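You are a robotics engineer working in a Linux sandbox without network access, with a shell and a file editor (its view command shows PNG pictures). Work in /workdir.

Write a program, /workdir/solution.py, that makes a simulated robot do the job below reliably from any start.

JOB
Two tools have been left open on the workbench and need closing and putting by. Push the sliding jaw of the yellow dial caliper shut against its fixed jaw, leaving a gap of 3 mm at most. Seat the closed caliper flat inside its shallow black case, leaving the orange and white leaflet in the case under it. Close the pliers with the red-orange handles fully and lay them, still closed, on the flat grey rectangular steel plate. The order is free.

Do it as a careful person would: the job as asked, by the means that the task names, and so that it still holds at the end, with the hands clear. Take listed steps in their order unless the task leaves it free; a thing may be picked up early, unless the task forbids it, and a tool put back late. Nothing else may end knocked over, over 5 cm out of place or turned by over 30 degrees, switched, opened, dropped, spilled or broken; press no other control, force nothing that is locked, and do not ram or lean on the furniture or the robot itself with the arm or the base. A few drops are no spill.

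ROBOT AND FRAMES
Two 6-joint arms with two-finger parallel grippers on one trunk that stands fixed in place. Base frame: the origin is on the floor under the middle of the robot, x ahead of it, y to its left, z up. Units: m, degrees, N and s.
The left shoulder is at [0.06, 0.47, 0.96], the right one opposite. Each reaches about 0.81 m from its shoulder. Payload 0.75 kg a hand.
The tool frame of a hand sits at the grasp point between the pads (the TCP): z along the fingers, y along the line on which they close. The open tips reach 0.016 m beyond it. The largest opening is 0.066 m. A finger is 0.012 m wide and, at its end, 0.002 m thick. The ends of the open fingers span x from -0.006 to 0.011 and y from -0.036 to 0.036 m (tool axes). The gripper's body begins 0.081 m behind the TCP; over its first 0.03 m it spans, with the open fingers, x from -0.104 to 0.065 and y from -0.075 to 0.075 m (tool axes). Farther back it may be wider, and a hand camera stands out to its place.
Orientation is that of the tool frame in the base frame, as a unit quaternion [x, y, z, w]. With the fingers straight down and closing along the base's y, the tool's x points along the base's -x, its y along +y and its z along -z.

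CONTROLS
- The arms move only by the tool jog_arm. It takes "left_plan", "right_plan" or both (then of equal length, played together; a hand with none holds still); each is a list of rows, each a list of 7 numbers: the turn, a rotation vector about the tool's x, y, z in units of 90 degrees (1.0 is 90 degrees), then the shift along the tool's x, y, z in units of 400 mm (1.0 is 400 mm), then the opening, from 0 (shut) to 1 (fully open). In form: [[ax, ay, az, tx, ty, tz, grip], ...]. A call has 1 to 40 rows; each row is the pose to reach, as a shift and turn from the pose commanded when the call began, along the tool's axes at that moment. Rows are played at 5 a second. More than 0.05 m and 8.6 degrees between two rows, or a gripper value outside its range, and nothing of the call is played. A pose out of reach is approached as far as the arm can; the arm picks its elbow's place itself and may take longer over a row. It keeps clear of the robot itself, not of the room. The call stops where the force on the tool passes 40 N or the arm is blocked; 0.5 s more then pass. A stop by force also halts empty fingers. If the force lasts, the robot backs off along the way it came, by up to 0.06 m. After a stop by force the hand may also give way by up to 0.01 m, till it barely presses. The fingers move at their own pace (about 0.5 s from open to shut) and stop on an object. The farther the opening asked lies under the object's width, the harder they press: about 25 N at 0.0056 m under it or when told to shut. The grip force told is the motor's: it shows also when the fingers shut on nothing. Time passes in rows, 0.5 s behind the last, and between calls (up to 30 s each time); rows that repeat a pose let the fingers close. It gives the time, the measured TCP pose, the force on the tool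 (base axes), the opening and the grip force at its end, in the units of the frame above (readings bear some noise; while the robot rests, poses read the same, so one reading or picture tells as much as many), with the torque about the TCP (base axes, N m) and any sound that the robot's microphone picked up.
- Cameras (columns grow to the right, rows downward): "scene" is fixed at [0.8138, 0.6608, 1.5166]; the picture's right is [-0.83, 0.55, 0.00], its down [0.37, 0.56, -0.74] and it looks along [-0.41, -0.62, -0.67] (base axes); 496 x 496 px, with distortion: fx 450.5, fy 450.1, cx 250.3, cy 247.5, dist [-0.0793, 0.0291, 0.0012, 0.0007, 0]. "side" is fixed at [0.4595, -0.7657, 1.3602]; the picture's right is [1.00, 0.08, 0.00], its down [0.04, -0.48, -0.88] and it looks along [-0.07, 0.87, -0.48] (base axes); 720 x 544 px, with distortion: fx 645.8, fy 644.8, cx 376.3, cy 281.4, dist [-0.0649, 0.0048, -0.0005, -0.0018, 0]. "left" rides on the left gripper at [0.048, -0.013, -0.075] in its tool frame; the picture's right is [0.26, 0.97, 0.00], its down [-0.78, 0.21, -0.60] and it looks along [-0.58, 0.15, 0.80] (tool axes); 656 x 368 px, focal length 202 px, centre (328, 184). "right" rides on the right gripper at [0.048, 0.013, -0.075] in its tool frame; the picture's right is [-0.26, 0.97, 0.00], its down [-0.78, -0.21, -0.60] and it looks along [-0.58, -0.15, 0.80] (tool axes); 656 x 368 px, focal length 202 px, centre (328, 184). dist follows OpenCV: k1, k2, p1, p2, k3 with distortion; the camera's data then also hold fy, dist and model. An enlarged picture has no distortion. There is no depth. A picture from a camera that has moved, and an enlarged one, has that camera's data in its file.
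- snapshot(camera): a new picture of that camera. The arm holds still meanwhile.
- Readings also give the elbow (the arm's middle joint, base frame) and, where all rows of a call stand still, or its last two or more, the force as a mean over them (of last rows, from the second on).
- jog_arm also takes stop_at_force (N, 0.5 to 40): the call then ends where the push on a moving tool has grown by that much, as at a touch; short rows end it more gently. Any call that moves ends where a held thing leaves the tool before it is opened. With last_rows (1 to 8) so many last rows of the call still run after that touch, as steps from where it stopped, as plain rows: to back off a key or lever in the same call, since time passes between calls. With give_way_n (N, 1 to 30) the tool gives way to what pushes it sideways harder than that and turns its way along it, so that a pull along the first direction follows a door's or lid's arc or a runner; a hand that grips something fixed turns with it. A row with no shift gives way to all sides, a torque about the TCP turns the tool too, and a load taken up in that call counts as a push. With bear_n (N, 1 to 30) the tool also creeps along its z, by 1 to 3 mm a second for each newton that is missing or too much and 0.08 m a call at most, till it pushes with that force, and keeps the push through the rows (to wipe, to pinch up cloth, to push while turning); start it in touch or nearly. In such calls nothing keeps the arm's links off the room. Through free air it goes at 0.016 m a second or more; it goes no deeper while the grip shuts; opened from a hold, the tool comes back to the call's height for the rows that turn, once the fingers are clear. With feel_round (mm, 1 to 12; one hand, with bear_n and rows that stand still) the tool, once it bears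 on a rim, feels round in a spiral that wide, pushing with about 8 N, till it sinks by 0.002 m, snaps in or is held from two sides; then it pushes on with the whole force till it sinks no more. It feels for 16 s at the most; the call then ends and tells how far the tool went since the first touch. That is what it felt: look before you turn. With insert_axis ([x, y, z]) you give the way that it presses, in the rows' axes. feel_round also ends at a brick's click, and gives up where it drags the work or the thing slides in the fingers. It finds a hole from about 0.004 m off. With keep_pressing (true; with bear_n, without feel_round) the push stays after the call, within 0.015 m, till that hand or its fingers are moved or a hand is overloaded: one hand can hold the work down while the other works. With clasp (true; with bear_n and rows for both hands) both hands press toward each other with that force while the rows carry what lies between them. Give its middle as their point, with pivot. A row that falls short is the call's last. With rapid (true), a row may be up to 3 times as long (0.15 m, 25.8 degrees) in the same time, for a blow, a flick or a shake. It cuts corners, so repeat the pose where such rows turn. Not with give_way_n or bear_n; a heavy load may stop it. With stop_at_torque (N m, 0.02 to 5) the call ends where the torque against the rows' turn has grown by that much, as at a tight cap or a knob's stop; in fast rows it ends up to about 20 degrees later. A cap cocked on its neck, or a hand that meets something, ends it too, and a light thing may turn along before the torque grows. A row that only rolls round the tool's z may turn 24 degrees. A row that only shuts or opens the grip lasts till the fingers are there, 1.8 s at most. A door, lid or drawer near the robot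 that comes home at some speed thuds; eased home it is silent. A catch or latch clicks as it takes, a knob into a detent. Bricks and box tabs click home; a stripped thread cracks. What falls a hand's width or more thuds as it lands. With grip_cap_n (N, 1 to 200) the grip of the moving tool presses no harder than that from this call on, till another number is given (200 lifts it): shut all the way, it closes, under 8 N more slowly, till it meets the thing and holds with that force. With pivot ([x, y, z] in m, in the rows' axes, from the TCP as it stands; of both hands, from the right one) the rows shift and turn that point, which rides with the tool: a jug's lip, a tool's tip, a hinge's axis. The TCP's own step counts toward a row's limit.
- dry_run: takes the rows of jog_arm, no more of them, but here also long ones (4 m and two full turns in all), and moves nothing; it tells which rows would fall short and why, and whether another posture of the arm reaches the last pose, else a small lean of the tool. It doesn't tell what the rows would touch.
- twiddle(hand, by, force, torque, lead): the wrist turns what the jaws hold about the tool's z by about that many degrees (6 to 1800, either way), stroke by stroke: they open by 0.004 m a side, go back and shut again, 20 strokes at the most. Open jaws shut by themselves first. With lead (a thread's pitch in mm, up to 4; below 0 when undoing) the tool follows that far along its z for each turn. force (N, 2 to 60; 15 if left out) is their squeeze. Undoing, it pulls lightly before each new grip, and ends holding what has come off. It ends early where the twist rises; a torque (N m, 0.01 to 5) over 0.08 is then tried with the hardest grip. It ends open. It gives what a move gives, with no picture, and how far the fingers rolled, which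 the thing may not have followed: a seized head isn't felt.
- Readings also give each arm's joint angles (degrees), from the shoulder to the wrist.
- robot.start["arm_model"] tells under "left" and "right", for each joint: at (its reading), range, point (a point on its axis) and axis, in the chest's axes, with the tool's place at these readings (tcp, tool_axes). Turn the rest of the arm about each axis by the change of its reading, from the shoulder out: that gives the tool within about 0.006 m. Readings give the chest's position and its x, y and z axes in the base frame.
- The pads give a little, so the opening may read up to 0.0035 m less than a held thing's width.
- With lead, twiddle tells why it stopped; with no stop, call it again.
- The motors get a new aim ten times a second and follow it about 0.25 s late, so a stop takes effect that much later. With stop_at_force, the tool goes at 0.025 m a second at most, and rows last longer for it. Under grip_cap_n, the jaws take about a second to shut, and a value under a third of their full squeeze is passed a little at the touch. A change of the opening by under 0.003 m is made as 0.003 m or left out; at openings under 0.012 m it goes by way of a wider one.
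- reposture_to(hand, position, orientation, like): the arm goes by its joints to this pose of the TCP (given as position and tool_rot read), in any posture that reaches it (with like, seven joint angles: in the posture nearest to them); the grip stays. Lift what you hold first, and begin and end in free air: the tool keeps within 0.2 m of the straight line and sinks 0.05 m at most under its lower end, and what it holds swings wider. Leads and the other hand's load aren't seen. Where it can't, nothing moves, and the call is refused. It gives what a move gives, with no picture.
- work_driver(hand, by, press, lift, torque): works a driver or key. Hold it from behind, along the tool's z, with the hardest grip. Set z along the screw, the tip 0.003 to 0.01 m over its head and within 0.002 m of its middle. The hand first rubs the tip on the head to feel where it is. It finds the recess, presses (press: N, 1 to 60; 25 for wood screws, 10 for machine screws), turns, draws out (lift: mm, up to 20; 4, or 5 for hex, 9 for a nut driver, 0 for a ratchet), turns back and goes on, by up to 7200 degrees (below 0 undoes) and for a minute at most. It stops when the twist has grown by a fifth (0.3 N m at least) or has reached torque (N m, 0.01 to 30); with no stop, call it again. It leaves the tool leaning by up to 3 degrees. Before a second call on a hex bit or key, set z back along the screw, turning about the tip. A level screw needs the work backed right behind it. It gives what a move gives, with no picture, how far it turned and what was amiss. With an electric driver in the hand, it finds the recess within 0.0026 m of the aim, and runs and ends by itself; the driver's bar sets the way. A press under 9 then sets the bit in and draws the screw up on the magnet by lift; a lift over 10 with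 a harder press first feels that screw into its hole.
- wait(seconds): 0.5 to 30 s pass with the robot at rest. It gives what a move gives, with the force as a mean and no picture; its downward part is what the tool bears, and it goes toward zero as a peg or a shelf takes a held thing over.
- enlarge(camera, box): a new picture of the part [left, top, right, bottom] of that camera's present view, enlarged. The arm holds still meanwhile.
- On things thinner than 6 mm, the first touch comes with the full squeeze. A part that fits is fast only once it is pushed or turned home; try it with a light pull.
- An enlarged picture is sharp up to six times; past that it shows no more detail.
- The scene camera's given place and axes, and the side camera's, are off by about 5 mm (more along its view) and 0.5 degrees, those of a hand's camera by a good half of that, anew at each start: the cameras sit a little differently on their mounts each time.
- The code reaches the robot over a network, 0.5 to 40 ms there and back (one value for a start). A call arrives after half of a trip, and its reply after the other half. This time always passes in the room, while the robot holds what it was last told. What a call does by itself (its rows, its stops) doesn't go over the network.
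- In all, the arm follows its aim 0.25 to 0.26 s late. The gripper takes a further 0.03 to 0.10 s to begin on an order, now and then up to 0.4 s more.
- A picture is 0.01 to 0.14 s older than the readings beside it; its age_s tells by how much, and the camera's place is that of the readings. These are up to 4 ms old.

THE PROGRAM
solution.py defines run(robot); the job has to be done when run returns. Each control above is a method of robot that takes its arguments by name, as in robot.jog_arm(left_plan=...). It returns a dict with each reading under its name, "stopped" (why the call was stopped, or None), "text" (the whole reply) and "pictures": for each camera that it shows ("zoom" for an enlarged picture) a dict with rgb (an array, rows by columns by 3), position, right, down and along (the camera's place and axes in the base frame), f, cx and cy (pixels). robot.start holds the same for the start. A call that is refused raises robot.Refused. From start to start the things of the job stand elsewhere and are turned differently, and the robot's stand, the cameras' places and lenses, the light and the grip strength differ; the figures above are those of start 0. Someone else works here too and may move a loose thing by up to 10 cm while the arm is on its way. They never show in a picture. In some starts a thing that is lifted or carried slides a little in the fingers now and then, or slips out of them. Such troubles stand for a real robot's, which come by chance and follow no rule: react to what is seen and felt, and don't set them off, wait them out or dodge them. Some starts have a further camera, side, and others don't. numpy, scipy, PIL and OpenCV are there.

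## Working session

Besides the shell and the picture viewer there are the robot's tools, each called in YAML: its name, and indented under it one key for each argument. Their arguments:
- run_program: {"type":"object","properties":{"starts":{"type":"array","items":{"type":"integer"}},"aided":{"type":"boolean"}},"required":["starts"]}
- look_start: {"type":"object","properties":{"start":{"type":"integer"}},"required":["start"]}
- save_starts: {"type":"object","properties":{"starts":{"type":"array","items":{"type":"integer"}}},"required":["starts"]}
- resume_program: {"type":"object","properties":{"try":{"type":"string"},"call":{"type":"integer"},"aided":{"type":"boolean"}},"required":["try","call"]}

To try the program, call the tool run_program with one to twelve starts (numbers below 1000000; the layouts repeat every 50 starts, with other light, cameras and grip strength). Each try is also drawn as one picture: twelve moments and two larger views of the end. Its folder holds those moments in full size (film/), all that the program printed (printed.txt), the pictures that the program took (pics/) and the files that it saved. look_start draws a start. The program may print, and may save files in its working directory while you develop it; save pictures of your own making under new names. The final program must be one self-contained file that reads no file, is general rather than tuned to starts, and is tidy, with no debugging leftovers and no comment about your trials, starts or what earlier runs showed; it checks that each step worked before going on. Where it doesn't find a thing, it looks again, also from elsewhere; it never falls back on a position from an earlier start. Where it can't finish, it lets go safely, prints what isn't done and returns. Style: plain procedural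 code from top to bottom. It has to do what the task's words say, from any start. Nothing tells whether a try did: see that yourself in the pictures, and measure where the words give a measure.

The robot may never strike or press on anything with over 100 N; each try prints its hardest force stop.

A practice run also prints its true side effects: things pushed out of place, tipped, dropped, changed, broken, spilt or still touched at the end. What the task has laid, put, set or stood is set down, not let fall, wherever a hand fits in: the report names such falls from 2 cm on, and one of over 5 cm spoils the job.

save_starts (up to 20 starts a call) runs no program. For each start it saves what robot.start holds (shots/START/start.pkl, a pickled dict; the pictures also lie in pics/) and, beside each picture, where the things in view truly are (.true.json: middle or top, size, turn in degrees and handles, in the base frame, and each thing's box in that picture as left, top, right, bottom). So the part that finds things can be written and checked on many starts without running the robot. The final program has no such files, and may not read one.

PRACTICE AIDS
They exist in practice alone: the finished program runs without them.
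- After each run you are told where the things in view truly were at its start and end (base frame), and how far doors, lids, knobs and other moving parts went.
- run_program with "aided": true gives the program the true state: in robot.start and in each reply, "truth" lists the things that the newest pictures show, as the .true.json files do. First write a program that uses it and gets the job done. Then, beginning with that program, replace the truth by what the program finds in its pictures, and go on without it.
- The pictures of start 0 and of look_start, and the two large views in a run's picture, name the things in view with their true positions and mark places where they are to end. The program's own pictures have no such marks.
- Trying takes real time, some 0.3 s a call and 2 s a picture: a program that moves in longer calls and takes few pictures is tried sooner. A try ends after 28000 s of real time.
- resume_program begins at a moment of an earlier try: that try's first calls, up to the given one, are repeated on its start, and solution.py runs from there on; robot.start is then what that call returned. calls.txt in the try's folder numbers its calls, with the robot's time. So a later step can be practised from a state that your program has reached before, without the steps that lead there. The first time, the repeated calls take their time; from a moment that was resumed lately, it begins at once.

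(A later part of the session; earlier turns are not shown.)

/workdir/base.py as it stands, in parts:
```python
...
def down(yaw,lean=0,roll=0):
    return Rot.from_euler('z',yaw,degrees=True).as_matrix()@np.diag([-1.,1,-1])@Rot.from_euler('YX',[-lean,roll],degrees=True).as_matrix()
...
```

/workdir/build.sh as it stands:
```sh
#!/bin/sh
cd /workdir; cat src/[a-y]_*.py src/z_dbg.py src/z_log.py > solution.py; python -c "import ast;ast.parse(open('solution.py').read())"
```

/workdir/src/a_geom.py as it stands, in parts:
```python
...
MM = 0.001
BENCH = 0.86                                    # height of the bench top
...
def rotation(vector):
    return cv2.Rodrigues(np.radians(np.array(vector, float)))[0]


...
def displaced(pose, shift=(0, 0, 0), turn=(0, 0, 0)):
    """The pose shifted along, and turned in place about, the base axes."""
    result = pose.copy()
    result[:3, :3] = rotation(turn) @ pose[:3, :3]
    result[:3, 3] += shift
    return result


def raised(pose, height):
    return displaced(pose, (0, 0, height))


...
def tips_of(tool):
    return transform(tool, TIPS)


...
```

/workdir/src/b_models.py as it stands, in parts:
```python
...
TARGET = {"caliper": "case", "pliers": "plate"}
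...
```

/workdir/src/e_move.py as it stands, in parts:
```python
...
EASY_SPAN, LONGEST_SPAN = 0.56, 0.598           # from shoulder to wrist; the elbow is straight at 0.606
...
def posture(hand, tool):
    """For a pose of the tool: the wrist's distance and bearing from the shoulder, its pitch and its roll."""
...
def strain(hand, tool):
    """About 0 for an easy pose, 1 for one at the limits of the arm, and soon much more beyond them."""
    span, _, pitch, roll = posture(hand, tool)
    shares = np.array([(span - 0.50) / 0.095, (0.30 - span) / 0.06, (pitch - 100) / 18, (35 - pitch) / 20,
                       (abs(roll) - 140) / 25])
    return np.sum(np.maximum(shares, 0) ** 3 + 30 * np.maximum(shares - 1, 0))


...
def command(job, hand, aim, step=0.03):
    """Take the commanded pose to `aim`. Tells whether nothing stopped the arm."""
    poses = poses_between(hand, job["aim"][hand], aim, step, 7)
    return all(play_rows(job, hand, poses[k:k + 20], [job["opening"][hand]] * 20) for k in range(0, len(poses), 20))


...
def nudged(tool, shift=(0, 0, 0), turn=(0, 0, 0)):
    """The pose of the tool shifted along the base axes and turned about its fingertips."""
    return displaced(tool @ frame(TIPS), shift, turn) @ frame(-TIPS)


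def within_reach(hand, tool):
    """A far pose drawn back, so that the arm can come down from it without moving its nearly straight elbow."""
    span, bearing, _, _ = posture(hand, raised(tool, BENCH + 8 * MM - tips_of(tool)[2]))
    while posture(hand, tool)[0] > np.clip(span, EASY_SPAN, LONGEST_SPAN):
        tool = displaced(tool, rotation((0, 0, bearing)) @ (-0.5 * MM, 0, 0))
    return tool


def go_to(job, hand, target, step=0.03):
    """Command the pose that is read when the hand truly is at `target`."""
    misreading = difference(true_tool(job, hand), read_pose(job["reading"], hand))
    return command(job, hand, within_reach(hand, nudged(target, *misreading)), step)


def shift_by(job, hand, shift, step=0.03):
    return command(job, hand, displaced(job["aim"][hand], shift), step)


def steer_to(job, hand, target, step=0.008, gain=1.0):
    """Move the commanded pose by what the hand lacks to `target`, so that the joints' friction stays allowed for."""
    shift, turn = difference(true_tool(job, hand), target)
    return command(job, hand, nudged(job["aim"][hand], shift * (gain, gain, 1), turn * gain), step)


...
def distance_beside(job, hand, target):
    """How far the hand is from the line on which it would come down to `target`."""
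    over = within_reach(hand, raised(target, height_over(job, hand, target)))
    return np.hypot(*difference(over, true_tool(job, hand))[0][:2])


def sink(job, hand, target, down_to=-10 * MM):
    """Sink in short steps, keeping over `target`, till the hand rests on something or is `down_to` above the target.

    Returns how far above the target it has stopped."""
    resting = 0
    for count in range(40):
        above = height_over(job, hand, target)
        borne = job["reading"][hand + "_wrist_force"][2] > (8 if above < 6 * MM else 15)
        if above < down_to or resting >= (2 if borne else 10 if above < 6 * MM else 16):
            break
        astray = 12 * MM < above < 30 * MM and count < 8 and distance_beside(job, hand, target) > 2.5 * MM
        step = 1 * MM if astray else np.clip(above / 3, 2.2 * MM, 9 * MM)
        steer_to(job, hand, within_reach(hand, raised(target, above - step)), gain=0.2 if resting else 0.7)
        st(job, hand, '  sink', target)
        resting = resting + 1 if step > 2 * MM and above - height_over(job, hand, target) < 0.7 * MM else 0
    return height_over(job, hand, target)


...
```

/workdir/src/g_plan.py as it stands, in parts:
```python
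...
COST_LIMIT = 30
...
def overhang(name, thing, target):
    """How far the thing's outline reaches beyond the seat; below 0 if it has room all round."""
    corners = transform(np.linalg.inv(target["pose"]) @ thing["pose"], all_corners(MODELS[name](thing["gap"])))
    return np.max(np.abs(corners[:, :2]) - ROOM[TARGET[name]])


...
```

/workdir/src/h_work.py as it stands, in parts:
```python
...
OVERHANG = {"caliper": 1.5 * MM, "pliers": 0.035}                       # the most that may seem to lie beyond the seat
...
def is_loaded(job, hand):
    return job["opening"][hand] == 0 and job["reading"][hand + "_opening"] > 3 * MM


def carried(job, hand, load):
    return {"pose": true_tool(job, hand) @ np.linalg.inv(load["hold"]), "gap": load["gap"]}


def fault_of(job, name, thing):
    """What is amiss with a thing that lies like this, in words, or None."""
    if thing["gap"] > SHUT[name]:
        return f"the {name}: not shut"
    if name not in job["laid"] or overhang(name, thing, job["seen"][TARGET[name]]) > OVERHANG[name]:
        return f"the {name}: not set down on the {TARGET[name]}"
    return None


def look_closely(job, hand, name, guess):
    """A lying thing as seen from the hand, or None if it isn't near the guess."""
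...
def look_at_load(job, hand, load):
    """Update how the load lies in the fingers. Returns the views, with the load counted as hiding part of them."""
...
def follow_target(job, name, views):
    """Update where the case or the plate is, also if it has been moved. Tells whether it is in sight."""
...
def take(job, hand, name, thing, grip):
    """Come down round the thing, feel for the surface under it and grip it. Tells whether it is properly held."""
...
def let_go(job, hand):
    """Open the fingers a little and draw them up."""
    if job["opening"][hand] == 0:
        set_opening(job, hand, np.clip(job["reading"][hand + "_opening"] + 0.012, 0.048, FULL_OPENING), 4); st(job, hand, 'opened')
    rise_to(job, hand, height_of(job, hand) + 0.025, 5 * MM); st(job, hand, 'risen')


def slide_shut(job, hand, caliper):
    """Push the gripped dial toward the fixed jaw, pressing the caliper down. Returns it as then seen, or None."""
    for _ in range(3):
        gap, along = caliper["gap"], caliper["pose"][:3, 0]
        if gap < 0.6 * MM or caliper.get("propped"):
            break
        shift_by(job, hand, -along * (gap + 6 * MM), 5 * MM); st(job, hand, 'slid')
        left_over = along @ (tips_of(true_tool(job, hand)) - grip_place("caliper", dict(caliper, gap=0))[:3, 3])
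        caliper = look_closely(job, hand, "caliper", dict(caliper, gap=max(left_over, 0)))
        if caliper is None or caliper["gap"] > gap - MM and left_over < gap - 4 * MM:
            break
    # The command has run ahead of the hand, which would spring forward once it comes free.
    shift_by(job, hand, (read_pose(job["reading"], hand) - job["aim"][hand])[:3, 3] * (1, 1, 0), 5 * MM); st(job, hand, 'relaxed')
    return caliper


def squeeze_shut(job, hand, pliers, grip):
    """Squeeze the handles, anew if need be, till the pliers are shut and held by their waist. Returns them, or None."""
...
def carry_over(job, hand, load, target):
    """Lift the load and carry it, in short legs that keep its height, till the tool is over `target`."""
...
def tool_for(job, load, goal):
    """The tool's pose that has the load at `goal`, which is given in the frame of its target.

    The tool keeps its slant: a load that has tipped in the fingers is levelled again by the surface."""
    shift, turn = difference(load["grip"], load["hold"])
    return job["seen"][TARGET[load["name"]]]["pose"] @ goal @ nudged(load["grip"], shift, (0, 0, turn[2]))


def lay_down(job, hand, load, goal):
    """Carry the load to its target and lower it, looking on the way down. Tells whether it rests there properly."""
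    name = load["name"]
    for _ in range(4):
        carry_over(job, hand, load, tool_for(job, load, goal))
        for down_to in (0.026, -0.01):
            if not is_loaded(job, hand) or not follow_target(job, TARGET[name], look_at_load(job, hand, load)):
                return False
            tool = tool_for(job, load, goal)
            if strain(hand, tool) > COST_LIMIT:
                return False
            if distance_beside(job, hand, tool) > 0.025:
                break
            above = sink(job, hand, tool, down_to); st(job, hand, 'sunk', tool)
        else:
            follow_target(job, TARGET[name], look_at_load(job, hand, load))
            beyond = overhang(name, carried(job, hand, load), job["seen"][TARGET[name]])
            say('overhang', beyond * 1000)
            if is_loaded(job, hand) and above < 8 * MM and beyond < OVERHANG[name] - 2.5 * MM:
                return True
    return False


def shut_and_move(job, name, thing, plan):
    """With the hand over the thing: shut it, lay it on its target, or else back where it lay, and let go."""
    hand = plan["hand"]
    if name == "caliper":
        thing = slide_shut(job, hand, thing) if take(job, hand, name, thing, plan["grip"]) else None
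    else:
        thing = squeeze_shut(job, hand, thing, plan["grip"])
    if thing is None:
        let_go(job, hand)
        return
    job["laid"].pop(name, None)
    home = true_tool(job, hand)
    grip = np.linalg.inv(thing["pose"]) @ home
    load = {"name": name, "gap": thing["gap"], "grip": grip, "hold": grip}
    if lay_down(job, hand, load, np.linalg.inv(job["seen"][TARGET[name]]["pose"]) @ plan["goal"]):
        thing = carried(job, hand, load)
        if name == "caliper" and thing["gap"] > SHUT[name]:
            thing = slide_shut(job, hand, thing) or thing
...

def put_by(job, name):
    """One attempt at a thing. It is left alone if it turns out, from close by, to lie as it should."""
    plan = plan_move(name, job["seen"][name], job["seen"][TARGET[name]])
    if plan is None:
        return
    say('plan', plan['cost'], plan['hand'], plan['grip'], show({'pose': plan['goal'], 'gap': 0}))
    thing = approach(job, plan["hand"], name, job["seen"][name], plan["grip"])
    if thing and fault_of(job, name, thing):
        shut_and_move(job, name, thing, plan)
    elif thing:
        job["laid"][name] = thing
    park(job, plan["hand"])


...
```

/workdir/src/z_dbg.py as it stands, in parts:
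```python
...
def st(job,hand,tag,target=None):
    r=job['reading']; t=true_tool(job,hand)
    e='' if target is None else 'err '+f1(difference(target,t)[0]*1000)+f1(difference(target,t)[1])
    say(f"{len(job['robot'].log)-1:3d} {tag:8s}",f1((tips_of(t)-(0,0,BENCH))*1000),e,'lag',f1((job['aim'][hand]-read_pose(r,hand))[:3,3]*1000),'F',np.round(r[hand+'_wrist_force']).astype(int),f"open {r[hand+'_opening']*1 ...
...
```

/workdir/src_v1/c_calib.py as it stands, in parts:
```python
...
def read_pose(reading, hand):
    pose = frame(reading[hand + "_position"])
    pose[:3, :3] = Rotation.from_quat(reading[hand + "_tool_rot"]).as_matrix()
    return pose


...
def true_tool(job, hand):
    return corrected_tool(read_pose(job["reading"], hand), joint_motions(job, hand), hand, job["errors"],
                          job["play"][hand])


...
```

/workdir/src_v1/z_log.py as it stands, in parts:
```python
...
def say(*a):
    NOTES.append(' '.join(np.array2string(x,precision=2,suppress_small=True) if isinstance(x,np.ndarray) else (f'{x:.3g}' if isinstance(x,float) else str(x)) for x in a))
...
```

```bash
cd /workdir && grep -v "  sink\|  up\|   cand\| carry " runs/013_start3/notes.txt | cut -c1-150 | sed -n 76,125p | grep -v "^find\|^target\|truth.*-90 0 $"; echo; grep -h -A3 " opened" runs/013*/notes.txt | grep -B2 -A1 "close caliper" | grep -v "^--" | cut -c1-120
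```

```text
        truth [0.498, -0.169, 0.868] 91 1 -0
153 relaxed  [486.7 -237.7 8.2]  lag [0.0 -1.9 -11.4] F [-13  -7   7] open 36.7 q [ 86  10  62 -69] 
held caliper [502.6 -173.9 37.3][89.2 2.9 -0.4] gap 1.9 share 0.93 len 0.46
        truth [0.5, -0.171, 0.903] 90 1 0.0019
163 sunk     [484.2 -236.5 27.8] err [0.1 1.2 20.8][0.0 -0.6 -0.2] lag [-0.2 -2.4 -6.9] F [2 0 5] open 36.7 q [ 85   9  64 -67] 
held caliper [498.8 -171.3 20.1][89.3 4.1 0.2] gap 1.9 share 0.94 len 0.47
        truth [0.496, -0.168, 0.886] 90 1 0.0019
173 sunk     [485.0 -237.9 8.7] err [0.9 -0.1 1.7][0.1 -0.1 -0.0] lag [-1.1 -2.1 -10.9] F [-2 -1 12] open 36.7 q [ 87  10  61 -68] 
held caliper [500.3 -173.3 1.3][88.9 2.7 -1.2] gap 2.5 share 0.95 len 0.46
        truth [0.498, -0.17, 0.868] 90 1 0.0024
overhang -5.02
177 slid     [485.0 -240.6 6.9]  lag [-1.7 -8.5 -10.5] F [11  8 14] open 36.7 q [ 87  11  61 -69] 
close caliper [500.5 -172.1 4.5][89.8 0.0 -0.0] gap -0.2 share 0.93 len 0.45
        truth [0.498, -0.17, 0.868] 90 1 -0
180 relaxed  [485.6 -237.6 7.7]  lag [0.0 -2.4 -10.6] F [-16  -7   8] open 36.7 q [ 87  10  61 -69] 
181 opened   [485.6 -237.4 7.8]  lag [0.0 -2.6 -10.7] F [-8 -4 -2] open 48.7 q [ 87  10  61 -69] 
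182 risen    [481.2 -240.6 28.8]  lag [3.5 0.0 16.1] F [  0   1 -10] open 48.7 q [ 83   9  68 -67] 
close caliper [500.6 -172.2 4.5][89.7 0.0 -0.0] gap 2.5 share 0.89 len 0.53
        truth [0.499, -0.17, 0.867] 90 0 0.0025
        truth [0.499, -0.17, 0.867] 90 0 0.0025
state caliper -4.08 0.0025 the caliper: not shut
plan 0.00657 right (0, 10) [497.6 -172.7 4.5][90.6 0.0 -0.0] gap 0.0 share 0.00 len 0.00
191 hover    [481.8 -238.4 87.3]  lag [3.8 -1.7 -2.8] F [-15  -7  -3] open 48.7 q [ 79  10  74 -67] 
close caliper [500.5 -171.7 4.5][89.8 0.0 0.0] gap 2.5 share 0.87 len 0.61
        truth [0.499, -0.17, 0.867] 90 0 0.0025
194 hover    [487.0 -238.3 41.0]  lag [-1.1 -0.1 -7.8] F [3 0 5] open 48.7 q [ 83  10  67 -68] 
close caliper [500.3 -171.3 4.5][89.8 0.0 -0.0] gap 2.5 share 0.90 len 0.56
        truth [0.499, -0.17, 0.867] 90 0 0.0025
206 touched  [485.9 -237.2 5.1] err [0.4 1.1 -0.2][0.4 -0.3 -0.0] lag [-1.2 -4.0 -12.6] F [ 8  3 17] open 49.3 q [ 86  10  61 -69] 
211 gripped  [484.2 -239.2 9.0] err [-1.3 -0.9 3.6][-0.5 0.6 0.1] lag [2.7 -1.7 2.3] F [-11  -4  -1] open 36.7 q [ 85  10  63 -69] 
213 slid     [487.5 -237.3 8.4]  lag [-2.6 -12.2 -15.9] F [12 10 17] open 36.7 q [ 87  11  61 -70] 
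close caliper [502.8 -173.1 4.5][89.6 0.0 -0.0] gap 2.8 share 0.90 len 0.47
        truth [0.501, -0.171, 0.868] 89 1 0.0029
216 slid     [486.9 -245.6 7.9]  lag [-1.9 -12.7 -15.8] F [14 10 16] open 36.4 q [ 88  11  60 -71] 
close caliper [501.8 -178.5 4.5][89.7 0.0 -0.0] gap -0.2 share 0.94 len 0.44
        truth [0.5, -0.177, 0.868] 89 1 -0
219 relaxed  [488.2 -245.4 7.8]  lag [-1.6 -1.1 -15.6] F [-15  -9  12] open 36.7 q [ 87  11  61 -70] 
held caliper [503.3 -175.2 36.6][89.4 2.9 -0.7] gap 0.2 share 0.94 len 0.43
        truth [0.501, -0.172, 0.902] 90 1 0.0003

 99 opened   [534.2 -244.1 6.2]  lag [-1.0 -2.8 -6.0] F [ 7  4 10] open 48.0 q [ 62  -2  80 120] 
101 risen    [529.3 -247.2 29.1]  lag [3.4 -0.2 19.5] F [-1  0 -8] open 48.4 q [ 58  -2  87 120] 
close caliper [550.0 -174.6 4.5][88.6 0.0 0.0] gap 0.1 share 0.87 len 0.26
        truth [0.548, -0.17, 0.867] 89 0 0.0001
108 opened   [504.5 -144.1 8.6]  lag [-2.9 -1.5 -12.9] F [6 4 1] open 48.7 q [ 68  12  66 -61] 
110 risen    [499.4 -147.1 32.8]  lag [1.1 1.3 20.3] F [-2 -1 -9] open 48.7 q [ 64  11  74 -59] 
close caliper [491.3 -216.1 4.5][-89.2 0.0 0.0] gap 0.1 share 0.93 len 0.28
        truth [0.492, -0.219, 0.868] -89 0 0.0001
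102 opened   [531.3 -229.9 6.6]  lag [-2.5 -3.1 -7.9] F [5 3 2] open 48.4 q [ 70   8  70 -68] 
104 risen    [525.2 -232.7 31.8]  lag [2.6 -0.5 20.4] F [ 0  1 -9] open 48.4 q [ 66   8  77 -67] 
close caliper [544.4 -164.9 4.5][89.9 0.0 -0.0] gap 1.6 share 0.88 len 0.54
        truth [0.546, -0.171, 0.867] 89 0 0.0016
103 opened   [557.6 -38.7 9.4]  lag [-2.1 -2.8 -10.3] F [14  7  9] open 48.5 q [ 39  30  66 -68] 
105 risen    [540.1 -49.6 40.0]  lag [1.1 -0.4 20.0] F [30 20  0] open 48.5 q [ 42  29  72 -66] 
close caliper [536.2 -115.2 4.5][-91.5 -0.0 -0.0] gap 0.2 share 0.94 len 0.31
        truth [0.536, -0.121, 0.868] -91 0 0
117 opened   [484.0 -235.1 6.8]  lag [0.3 -2.7 -11.3] F [-1 -1  0] open 48.4 q [ 86  12  63 -70] 
119 risen    [480.8 -238.1 31.4]  lag [2.6 -0.3 16.8] F [ 1  0 -8] open 48.4 q [ 81  10  70 -69] 
close caliper [500.0 -170.3 4.5][90.2 0.0 0.0] gap 2.9 share 0.94 len 0.58
        truth [0.498, -0.169, 0.867] 90 0 0.0029
181 opened   [485.6 -237.4 7.8]  lag [0.0 -2.6 -10.7] F [-8 -4 -2] open 48.7 q [ 87  10  61 -69] 
182 risen    [481.2 -240.6 28.8]  lag [3.5 0.0 16.1] F [  0   1 -10] open 48.7 q [ 83   9  68 -67] 
close caliper [500.6 -172.2 4.5][89.7 0.0 -0.0] gap 2.5 share 0.89 len 0.53
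        truth [0.499, -0.17, 0.867] 90 0 0.0025
243 opened   [483.7 -237.8 7.7]  lag [-2.4 -3.8 -10.6] F [0 0 2] open 48.4 q [ 88  11  60 -71] 
245 risen    [476.4 -241.3 33.5]  lag [4.0 -0.7 15.4] F [ 0  2 -8] open 48.4 q [ 85  10  68 -69] 
close caliper [496.2 -172.0 4.5][90.4 0.0 -0.0] gap 1.4 share 0.88 len 0.53
        truth [0.495, -0.171, 0.867] 90 0 0.0015
112 opened   [507.4 -145.6 7.4]  lag [0.1 -2.3 -4.7] F [-4 -1  3] open 48.4 q [ 68  11  66 -64] 
114 risen    [503.5 -148.0 31.8]  lag [2.8 -0.0 22.0] F [ 0  0 -9] open 48.4 q [ 63  11  73 -63] 
close caliper [491.0 -217.2 4.5][-91.6 -0.0 -0.0] gap 0.1 share 0.98 len 0.27
        truth [0.49, -0.218, 0.868] -91 0 0
155 opened   [498.8 -48.1 7.6]  lag [-2.3 -3.5 -11.6] F [-2 -1 -1] open 48.4 q [ 58  25  62 -63] 
157 risen    [487.2 -57.0 33.2]  lag [2.7 -0.1 22.0] F [-1  1 -7] open 48.4 q [ 57  24  68 -60] 
close caliper [482.6 -125.8 4.5][-88.3 0.0 0.0] gap 0.1 share 0.86 len 0.27
        truth [0.484, -0.126, 0.868] -88 0 0
100 opened   [504.9 -99.3 10.2]  lag [-1.6 -2.4 -10.2] F [-1  0 -1] open 48.4 q [ 64  19  63 -64] 
102 risen    [499.8 -103.0 34.2]  lag [2.7 0.7 22.0] F [-1  0 -8] open 48.4 q [ 59  18  70 -61] 
close caliper [490.4 -171.8 4.5][-90.5 -0.0 -0.0] gap 0.1 share 0.98 len 0.27
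        truth [0.493, -0.17, 0.868] -90 0 0
100 opened   [478.9 -187.6 4.3]  lag [0.3 -1.7 -9.0] F [-16  -9   4] open 48.0 q [ 79  10  64 -66] 
102 risen    [474.9 -190.2 29.9]  lag [3.8 0.6 17.3] F [-2  0 -9] open 48.3 q [ 75  10  71 -64] 
close caliper [495.0 -120.9 4.5][89.1 0.0 -0.0] gap 0.4 share 0.93 len 0.51
        truth [0.499, -0.119, 0.867] 89 0 0.0005
105 opened   [479.2 -193.7 6.8]  lag [-0.9 -3.0 -13.1] F [5 5 2] open 48.5 q [ 71  -3  75 129] 
107 risen    [475.6 -197.6 32.1]  lag [2.1 0.4 16.6] F [ -4  -2 -10] open 48.5 q [ 66  -3  83 129] 
close caliper [494.7 -127.1 4.5][88.1 -0.0 -0.0] gap 1.0 share 0.95 len 0.27
        truth [0.497, -0.122, 0.867] 88 0 0.0009
102 opened   [452.3 -95.9 6.0]  lag [-2.9 -2.5 -11.5] F [-1 -1  7] open 48.0 q [ 69   9  67 -56] 
104 risen    [446.4 -100.3 31.1]  lag [2.3 1.2 19.2] F [ 0  0 -8] open 48.0 q [ 64   8  75 -55] 
close caliper [435.4 -167.7 4.5][-88.4 0.0 0.0] gap 0.1 share 0.84 len 0.29
        truth [0.439, -0.171, 0.868] -89 0 0
104 opened   [498.1 -97.7 7.9]  lag [-0.8 -2.1 -8.7] F [-12  -9   3] open 48.3 q [ 66  17  59 -63] 
106 risen    [493.0 -101.9 30.6]  lag [3.2 1.3 20.4] F [-4 -3 -9] open 48.4 q [ 62  16  67 -61] 
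close caliper [479.1 -172.2 4.5][-90.4 -0.0 -0.0] gap 0.1 share 0.85 len 0.27
        truth [0.487, -0.174, 0.868] -90 0 0
```

```bash
cd /workdir && grep -v "  up\|   cand\| carry " runs/013_start36/notes.txt | cut -c1-150 | sed -n 30,95p
```

```text
 70 relaxed  [379.2 43.1 6.0]  lag [-1.9 -3.1 -17.6] F [-11 -16   7] open 36.7 q [ 71  13  46 -27] 
 72 lifted   [376.4 38.1 72.6]  lag [0.6 0.5 22.5] F [-1 -1 -9] open 36.7 q [ 59  10  64 -23] 
held caliper [346.1 -26.8 72.8][-103.4 -4.1 -2.6] gap 0.3 share 0.95 len 0.50
        truth [0.347, -0.027, 0.936] -103 4 0.0002
held caliper [480.9 -128.6 68.5][-90.1 -0.3 -0.8] gap 0.3 share 0.96 len 0.45
        truth [0.482, -0.128, 0.93] -90 1 0.0002
target [493.4 -121.0 -0.0][89.7 0.0 -0.0] gap 0.0 share 0.81 len 0.66
        truth [0.494, -0.119, 0.865] -90 0 
 82   sink   [495.9 -57.0 68.6] err [-9.4 -6.9 58.5][0.2 -0.3 0.2] lag [-1.4 -0.9 -7.4] F [-7 -4  0] open 36.7 q [ 55  23  68 -58] 
 83   sink   [495.5 -56.9 61.1] err [-9.8 -6.8 51.0][0.3 -0.2 0.3] lag [-0.8 -0.9 -8.9] F [4 3 6] open 36.7 q [ 56  23  67 -58] 
 84   sink   [496.4 -56.1 50.6] err [-8.9 -6.0 40.5][0.3 0.1 -0.1] lag [-0.3 -0.8 -7.4] F [4 2 6] open 36.7 q [ 57  24  66 -59] 
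 85   sink   [496.7 -56.0 36.3] err [-8.6 -5.9 26.2][-0.4 0.9 -0.1] lag [1.7 0.5 -2.0] F [-19 -15  -2] open 36.7 q [ 57  24  66 -59] 
 86   sink   [499.8 -54.3 34.6] err [-5.5 -4.2 24.5][-0.3 0.4 -0.2] lag [1.8 0.8 -1.4] F [-19 -16  -2] open 36.7 q [ 56  23  65 -59] 
 86 sunk     [499.8 -54.3 34.6] err [-5.5 -4.2 24.5][-0.3 0.4 -0.2] lag [1.8 0.8 -1.4] F [-19 -16  -2] open 36.7 q [ 56  23  65 -59] 
held caliper [484.4 -123.8 28.5][-91.1 -0.0 -0.9] gap 0.2 share 0.88 len 0.45
        truth [0.486, -0.124, 0.891] -90 1 0.0002
target [492.6 -121.0 -0.0][90.3 0.0 -0.0] gap 0.0 share 0.83 len 0.58
        truth [0.494, -0.119, 0.865] -90 0 
 90   sink   [502.5 -50.9 32.1] err [-0.8 -0.0 21.2][0.5 -0.8 -0.4] lag [-0.1 -1.5 -7.0] F [3 2 6] open 36.7 q [ 56  24  64 -61] 
 91   sink   [501.1 -51.9 30.8] err [-2.2 -1.0 19.9][0.2 -0.5 -0.1] lag [-0.3 -2.1 -6.7] F [-3 -3  2] open 36.7 q [ 56  24  64 -61] 
 92   sink   [499.9 -52.2 22.9] err [-3.4 -1.3 12.0][-0.1 0.2 -0.2] lag [1.0 -2.2 -5.4] F [-8 -6  2] open 36.7 q [ 56  24  64 -61] 
 93   sink   [498.8 -52.4 16.6] err [-4.6 -1.5 5.7][-0.3 0.5 0.6] lag [3.8 -1.6 -3.1] F [-15 -11   0] open 36.7 q [ 56  24  64 -62] 
 94   sink   [502.0 -52.4 13.0] err [-1.4 -1.5 2.1][-0.2 0.5 0.3] lag [3.6 -0.5 -1.7] F [-19 -14   0] open 36.7 q [ 56  24  64 -62] 
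 95   sink   [505.0 -51.0 13.5] err [1.7 -0.1 2.6][0.2 -0.2 0.0] lag [1.6 -0.8 -4.4] F [-6 -5  2] open 36.7 q [ 56  24  63 -62] 
 96   sink   [506.1 -50.7 12.3] err [2.8 0.3 1.4][0.3 -0.4 -0.1] lag [0.2 -1.1 -5.4] F [-4 -3  5] open 36.7 q [ 56  24  63 -62] 
 97   sink   [506.1 -50.4 10.5] err [2.8 0.5 -0.4][0.4 -0.4 -0.4] lag [-1.6 -1.4 -5.8] F [-11  -9   2] open 36.7 q [ 56  24  62 -62] 
 98   sink   [506.0 -50.4 10.2] err [2.7 0.5 -0.6][0.5 -0.4 -0.6] lag [-3.4 -1.7 -7.7] F [21 13 10] open 36.7 q [ 57  24  62 -62] 
 99   sink   [505.9 -50.3 10.2] err [2.6 0.6 -0.6][0.6 -0.4 -0.6] lag [-3.8 -1.8 -9.9] F [18 12 11] open 36.7 q [ 57  25  62 -62] 
 99 sunk     [505.9 -50.3 10.2] err [2.6 0.6 -0.6][0.6 -0.4 -0.6] lag [-3.8 -1.8 -9.9] F [18 12 11] open 36.7 q [ 57  25  62 -62] 
held caliper [489.7 -113.8 -0.9][-90.0 0.5 1.8] gap 0.4 share 0.91 len 0.45
        truth [0.492, -0.121, 0.868] -90 0 -0
target [493.0 -120.6 -0.0][89.9 0.0 -0.0] gap 0.0 share 0.53 len 0.54
        truth [0.494, -0.119, 0.865] -90 0 
overhang 0.854
held caliper [485.8 -131.3 47.1][-89.5 -1.5 -0.9] gap -0.1 share 0.96 len 0.45
        truth [0.486, -0.131, 0.909] -89 1 0
target [491.1 -122.3 -0.0][90.2 0.0 -0.0] gap 0.0 share 0.64 len 0.59
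        truth [0.49, -0.121, 0.865] -89 0 
109   sink   [501.2 -56.4 52.1] err [-0.5 -5.6 41.8][0.4 -1.1 0.1] lag [1.3 2.0 4.3] F [-12 -10  -3] open 36.7 q [ 56  23  66 -60] 
110   sink   [503.0 -54.3 51.1] err [1.3 -3.4 40.9][0.9 -1.7 -0.2] lag [-0.9 0.5 -3.7] F [8 4 5] open 36.7 q [ 57  23  64 -60] 
111   sink   [500.4 -53.2 45.5] err [-1.3 -2.3 35.2][0.9 -1.1 -0.2] lag [-1.6 0.1 -7.1] F [2 1 4] open 36.7 q [ 57  24  64 -60] 
112   sink   [497.7 -53.3 32.9] err [-4.0 -2.4 22.7][0.1 0.2 -0.1] lag [0.1 0.6 -3.5] F [-13  -9   0] open 36.7 q [ 57  24  64 -60] 
112 sunk     [497.7 -53.3 32.9] err [-4.0 -2.4 22.7][0.1 0.2 -0.1] lag [0.1 0.6 -3.5] F [-13  -9   0] open 36.7 q [ 57  24  64 -60] 
held caliper [484.0 -123.5 27.4][-89.6 -0.6 -1.1] gap 0.2 share 0.94 len 0.45
        truth [0.484, -0.124, 0.891] -89 1 0
target [489.9 -122.4 -0.0][90.8 0.0 -0.0] gap 0.0 share 0.79 len 0.57
        truth [0.49, -0.121, 0.865] -89 0 
116   sink   [499.2 -52.7 26.0] err [-1.2 -0.5 15.0][-0.1 0.4 -0.1] lag [0.5 0.5 -3.6] F [-19 -15  -2] open 36.7 q [ 57  24  64 -60] 
117   sink   [500.2 -52.0 22.8] err [-0.2 0.2 11.8][-0.2 0.3 0.2] lag [0.3 0.1 -5.4] F [-9 -8  2] open 36.7 q [ 57  24  64 -61] 
118   sink   [502.1 -50.8 18.5] err [1.7 1.4 7.5][0.1 -0.2 0.1] lag [-1.5 -1.2 -5.1] F [5 3 4] open 36.7 q [ 57  24  63 -61] 
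119   sink   [499.5 -52.4 11.1] err [-0.9 -0.2 0.1][-0.2 0.2 -0.1] lag [-0.1 -0.6 -0.2] F [8 7 3] open 36.7 q [ 58  24  62 -62] 
120   sink   [499.7 -52.0 10.9] err [-0.7 0.2 -0.1][-0.1 0.1 -0.0] lag [0.2 -0.8 -2.2] F [2 1 5] open 36.7 q [ 58  24  62 -62] 
121   sink   [500.0 -50.8 10.6] err [-0.4 1.4 -0.4][0.4 -0.1 0.0] lag [0.2 -2.0 -4.0] F [11  7  7] open 36.7 q [ 59  25  61 -62] 
122   sink   [500.0 -50.8 10.6] err [-0.4 1.4 -0.5][0.3 -0.1 -0.1] lag [0.3 -2.3 -6.2] F [2 1 5] open 36.7 q [ 59  25  61 -62] 
123   sink   [500.4 -50.4 10.7] err [-0.0 1.8 -0.3][0.4 -0.2 0.0] lag [-0.0 -2.8 -8.5] F [6 4 7] open 36.7 q [ 59  25  61 -62] 
124   sink   [500.7 -49.9 10.5] err [0.3 2.3 -0.5][0.9 -0.3 -0.1] lag [-0.3 -3.6 -10.5] F [16 10 12] open 36.7 q [ 59  25  61 -62] 
124 sunk     [500.7 -49.9 10.5] err [0.3 2.3 -0.5][0.9 -0.3 -0.1] lag [-0.3 -3.6 -10.5] F [16 10 12] open 36.7 q [ 59  25  61 -62] 
held caliper [484.8 -113.1 -0.4][-89.7 0.2 1.9] gap 0.3 share 0.91 len 0.46
        truth [0.487, -0.121, 0.867] -89 0 0
target [489.6 -121.9 -0.0][91.1 0.0 -0.0] gap 0.0 share 0.61 len 0.54
        truth [0.49, -0.121, 0.865] -89 0 
overhang 2.88
held caliper [484.3 -128.9 44.5][-88.9 -1.7 -1.0] gap -0.1 share 0.94 len 0.45
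        truth [0.485, -0.131, 0.907] -89 1 0.0001
target [489.1 -121.9 -0.0][91.4 0.0 -0.0] gap 0.0 share 0.70 len 0.59
        truth [0.489, -0.121, 0.865] -89 0 
```

```bash
cd /workdir && grep -v "  up\|   cand\|  sink" runs/013_start8/notes.txt | cut -c1-170 | grep -A32 "^plan.*left"
```

```text
plan 0.415 left (180, 21) [593.8 308.8 6.0][127.8 -0.0 0.0] gap 0.0 share 0.00 len 0.00
115 hover    [374.9 290.5 81.8]  lag [5.1 0.0 -0.2] F [-14   4  -2] open 66.0 q [116  25  56 -74] 
close pliers [383.8 331.2 -0.0][96.2 -0.0 -0.0] gap 30.5 share 0.84 len 0.59
        truth [0.395, 0.329, 0.866] 110 0 30
118 hover    [389.8 296.3 35.9]  lag [-2.1 1.9 -6.1] F [2 0 6] open 66.0 q [118  25  48 -76] 
close pliers [383.8 333.9 0.0][96.1 0.0 0.0] gap 29.6 share 0.81 len 0.45
        truth [0.395, 0.329, 0.866] 110 0 30
129 touched  [388.0 301.3 2.1] err [0.7 0.0 0.4][-0.4 -0.2 -0.1] lag [-3.8 1.0 -9.7] F [ 7  2 16] open 66.0 q [121  27  43 -81] 
130 gripped  [387.6 301.2 2.3] err [0.3 -0.1 0.6][-0.5 -0.0 -0.0] lag [0.0 0.0 0.0] F [-4  0 -2] open 51.9 q [121  27  43 -81] stopped in row 1 (left hand): the held thin
close pliers [381.8 347.9 0.0][96.9 0.0 0.0] gap -24.4 share 0.80 len 0.37
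        truth [0.394, 0.343, 0.866] 96 0 -0
134 lifted   [378.8 306.2 70.5]  lag [3.9 -1.7 13.4] F [  0  -1 -13] open 35.2 q [114  21  58 -72] 
held pliers [374.1 353.8 68.4][96.2 -0.6 2.4] gap 0.1 share 0.91 len 0.80
        truth [0.387, 0.35, 0.935] 95 2 -0
138 carry    [440.1 297.6 82.0] err [-0.1 0.1 11.3][0.4 -1.4 -0.4] lag [4.5 -0.5 0.6] F [-16   4  -5] open 35.2 q [103  19  58 -64] 
139 carry    [500.9 290.5 70.2] err [-0.2 1.8 -0.9][0.6 0.1 0.1] lag [5.1 -1.3 1.4] F [-18   5  -4] open 35.2 q [ 90  18  58 -55] 
140 carry    [563.9 280.7 71.2] err [1.8 0.7 -0.3][0.4 0.1 0.4] lag [3.7 -0.7 1.1] F [-22   6  -6] open 35.2 q [ 74  16  61 -45] 
141 carry    [621.5 275.5 70.9] err [-1.5 4.4 -1.1][1.0 -0.0 0.4] lag [2.4 -2.6 1.7] F [-28   8  -8] open 35.2 q [ 55  12  66 -35] 
held pliers [594.1 313.0 67.3][128.0 0.2 -0.8] gap 87.0 share 0.88 len 0.77
        truth [0.604, 0.306, 0.934] 127 1 -0
target [619.9 277.4 -0.0][97.6 -0.0 0.0] gap 0.0 share 0.81 len 0.61
        truth [0.629, 0.273, 0.863] 97 0 
149 sunk     [624.9 271.2 30.9] err [0.2 0.1 22.5][-0.0 0.0 -0.3] lag [-0.0 0.2 -4.2] F [ 6 -2  4] open 35.2 q [ 59  14  60 -38] 
held pliers [595.9 309.0 26.6][127.3 1.3 0.1] gap 8.2 share 0.86 len 0.78
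        truth [0.606, 0.302, 0.893] 127 1 -0
target [620.3 276.9 -0.0][97.7 0.0 0.0] gap 0.0 share 0.83 len 0.55
        truth [0.629, 0.273, 0.863] 97 0 
160 sunk     [626.3 270.2 8.1] err [1.2 -0.5 -0.4][-0.2 -0.4 -0.0] lag [-2.5 -1.8 -7.6] F [17 -3 13] open 35.2 q [ 62  14  55 -38] 
held pliers [596.6 308.4 5.6][127.6 0.4 0.1] gap -73.1 share 0.85 len 0.78
        truth [0.606, 0.301, 0.872] 127 0 -0
target [620.6 276.9 -0.0][97.8 0.0 0.0] gap 0.0 share 0.77 len 0.48
        truth [0.629, 0.273, 0.863] 97 0 
overhang -5.77
```

```bash
cd /workdir && python - <<'E'
p='src/e_move.py'; s=open(p).read()
a=s.index('def within_reach'); b=s.index('def go_to')
s=s[:a]+'''def within_reach(hand, tool, longest=LONGEST_SPAN):
    """The pose, drawn back toward the shoulder as far as the arm needs it."""
    while posture(hand, tool)[0] > longest:
        tool = displaced(tool, rotation((0, 0, posture(hand, tool)[1])) @ (-0.5 * MM, 0, 0))
    return tool


def on_way_down(hand, tool):
    """A far pose drawn back, so that the arm can come down from it without moving its nearly straight elbow."""
    span = posture(hand, raised(tool, BENCH + 8 * MM - tips_of(tool)[2]))[0]
    return within_reach(hand, tool, np.clip(span, EASY_SPAN, LONGEST_SPAN))


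'''+s[b:]
s=s.replace("command(job, hand, within_reach(hand, nudged(target, *misreading)), step)","command(job, hand, on_way_down(hand, nudged(target, *misreading)), step)")
s=s.replace("over = within_reach(hand,","over = on_way_down(hand,")
s=s.replace("steer_to(job, hand, within_reach(hand,","steer_to(job, hand, on_way_down(hand,")
open(p,'w').write(s)
p='src/h_work.py'; s=open(p).read()
s=s.replace("steer_to(job, hand, within_reach(hand,","steer_to(job, hand, on_way_down(hand,")
s=s.replace('''    # The command has run ahead of the hand, which would spring forward once it comes free.
    shift_by(job, hand, (read_pose(job["reading"], hand) - job["aim"][hand])[:3, 3] * (1, 1, 0), 5 * MM); st(job, hand, 'relaxed')
''','')
s=s.replace('''FULL_OPENING), 4); st(job, hand, 'opened')
''','''FULL_OPENING), 4); st(job, hand, 'opened')
    # After a push the command is ahead of the hand, which would spring forward as it comes free.
    ahead = (job["aim"][hand] - read_pose(job["reading"], hand))[:3, 3]
    shift_by(job, hand, (-ahead[0], -ahead[1], max(-ahead[2], 0)), 5 * MM); st(job, hand, 'relaxed')
''')
a=s.index('def lay_down'); b=s.index('def put_by')
s=s[:a]+'''def lay_down(job, hand, load, goal):
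    """Carry the load to its target and lower it, looking on the way down. Returns it as it rests there, or None."""
    name = load["name"]
    for _ in range(4):
        carry_over(job, hand, load, tool_for(job, load, goal))
        for down_to in (0.026, -0.01):
            if not is_loaded(job, hand) or not follow_target(job, TARGET[name], look_at_load(job, hand, load)):
                return None
            tool = tool_for(job, load, goal)
            if strain(hand, tool) > COST_LIMIT:
                return None
            if distance_beside(job, hand, tool) > 0.025:
                break
            above = sink(job, hand, tool, down_to); st(job, hand, 'sunk', tool)
        else:
            thing = look_closely(job, hand, name, carried(job, hand, load)) or carried(job, hand, load)
            say('overhang', overhang(name, thing, job["seen"][TARGET[name]]) * 1000)
            if above < 8 * MM and is_seated(job, name, thing):
                return thing
    return None


def move(job, hand, name, thing, goal):
    """Lay the gripped thing on its target and return it as it lies there; failing that, lay it back where it lay."""
    home = true_tool(job, hand)
    grip = np.linalg.inv(thing["pose"]) @ home
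    load = {"name": name, "gap": thing["gap"], "grip": grip, "hold": grip}
    thing = lay_down(job, hand, load, np.linalg.inv(job["seen"][TARGET[name]]["pose"]) @ goal)
    if thing is None: say('NOT LAID', is_loaded(job, hand), job['reading']['stopped'])
    if thing is None and is_loaded(job, hand):
        carry_over(job, hand, load, home)
        sink(job, hand, home)
    return thing


def shut_and_move(job, name, thing, plan):
    """With the hand over the thing: shut it, lay it on its target unless it lies there already, and let go."""
    hand = plan["hand"]
    if name == "caliper":
        thing = slide_shut(job, hand, thing) if take(job, hand, name, thing, plan["grip"]) else None
    else:
        thing = squeeze_shut(job, hand, thing, plan["grip"])
    laid_before = job["laid"].pop(name, None)
    if thing and not (laid_before and is_seated(job, name, thing)):
        thing = move(job, hand, name, thing, plan["goal"])
        if thing and name == "caliper":
            thing = slide_shut(job, hand, thing) or thing
    let_go(job, hand)
    if thing:
        job["seen"][name] = job["laid"][name] = look_closely(job, hand, name, thing) or thing


'''+s[b:]
s=s.replace('''def fault_of(job, name, thing):''','''def is_seated(job, name, thing):
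    return overhang(name, thing, job["seen"][TARGET[name]]) < OVERHANG[name]


def fault_of(job, name, thing):''')
s=s.replace('''    if name not in job["laid"] or overhang(name, thing, job["seen"][TARGET[name]]) > OVERHANG[name]:''','''    if name not in job["laid"] or not is_seated(job, name, thing):''')
open(p,'w').write(s)
E
./build.sh; grep -h "^state caliper" runs/013*/notes.txt runs/012*/notes.txt | grep None | awk '{print $3}' | tr '\n' ' '; echo; grep -h "^state pliers" runs/013*/notes.txt runs/012*/notes.txt | grep None | awk '{print $3, $4}' | tr '\n' ';'; grep -h "PROPPED" runs/01[23]*/notes.txt
```

```text
-4.83 -5.23 -1.72 -2.18 -5.48 -4.75 -3.2 -3.35 -3.36 -3.74 -4.47 -2.37 -5.71 -5.53 -3.4 -3.01 -5 -4.76 -3.75 -4.19 -3.15 -1.78 -2.45 -3.39 -4.38 -4.29 -4.06 -2.1 -3.32 -5.2 -4.51 -5 -2.42 -2.82 -5 -4.89 
-3.33 0.103;11.5 -0.911;18.3 -0.594;-2.94 -0.222;1.33 -0.7;21.2 0.237;12.5 -0.18;7.15 0.406;-1.38 0.167;-6.16 0.102;-5.82 -0.252;-3.45 0.00573;19.6 -2.02;17 0.42;-1.3 0.153;-1.87 0.565;-8.1 0.606;-3.35 0.337;find caliper [554.2 -155.6 13.8][88.3 -2.0 0.2] gap 0.6 share 0.82 len 0.50 PROPPED
find pliers [725.3 242.6 11.6][-52.9 3.5 -9.3] gap -0.5 share 0.86 len 0.52 PROPPED
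```

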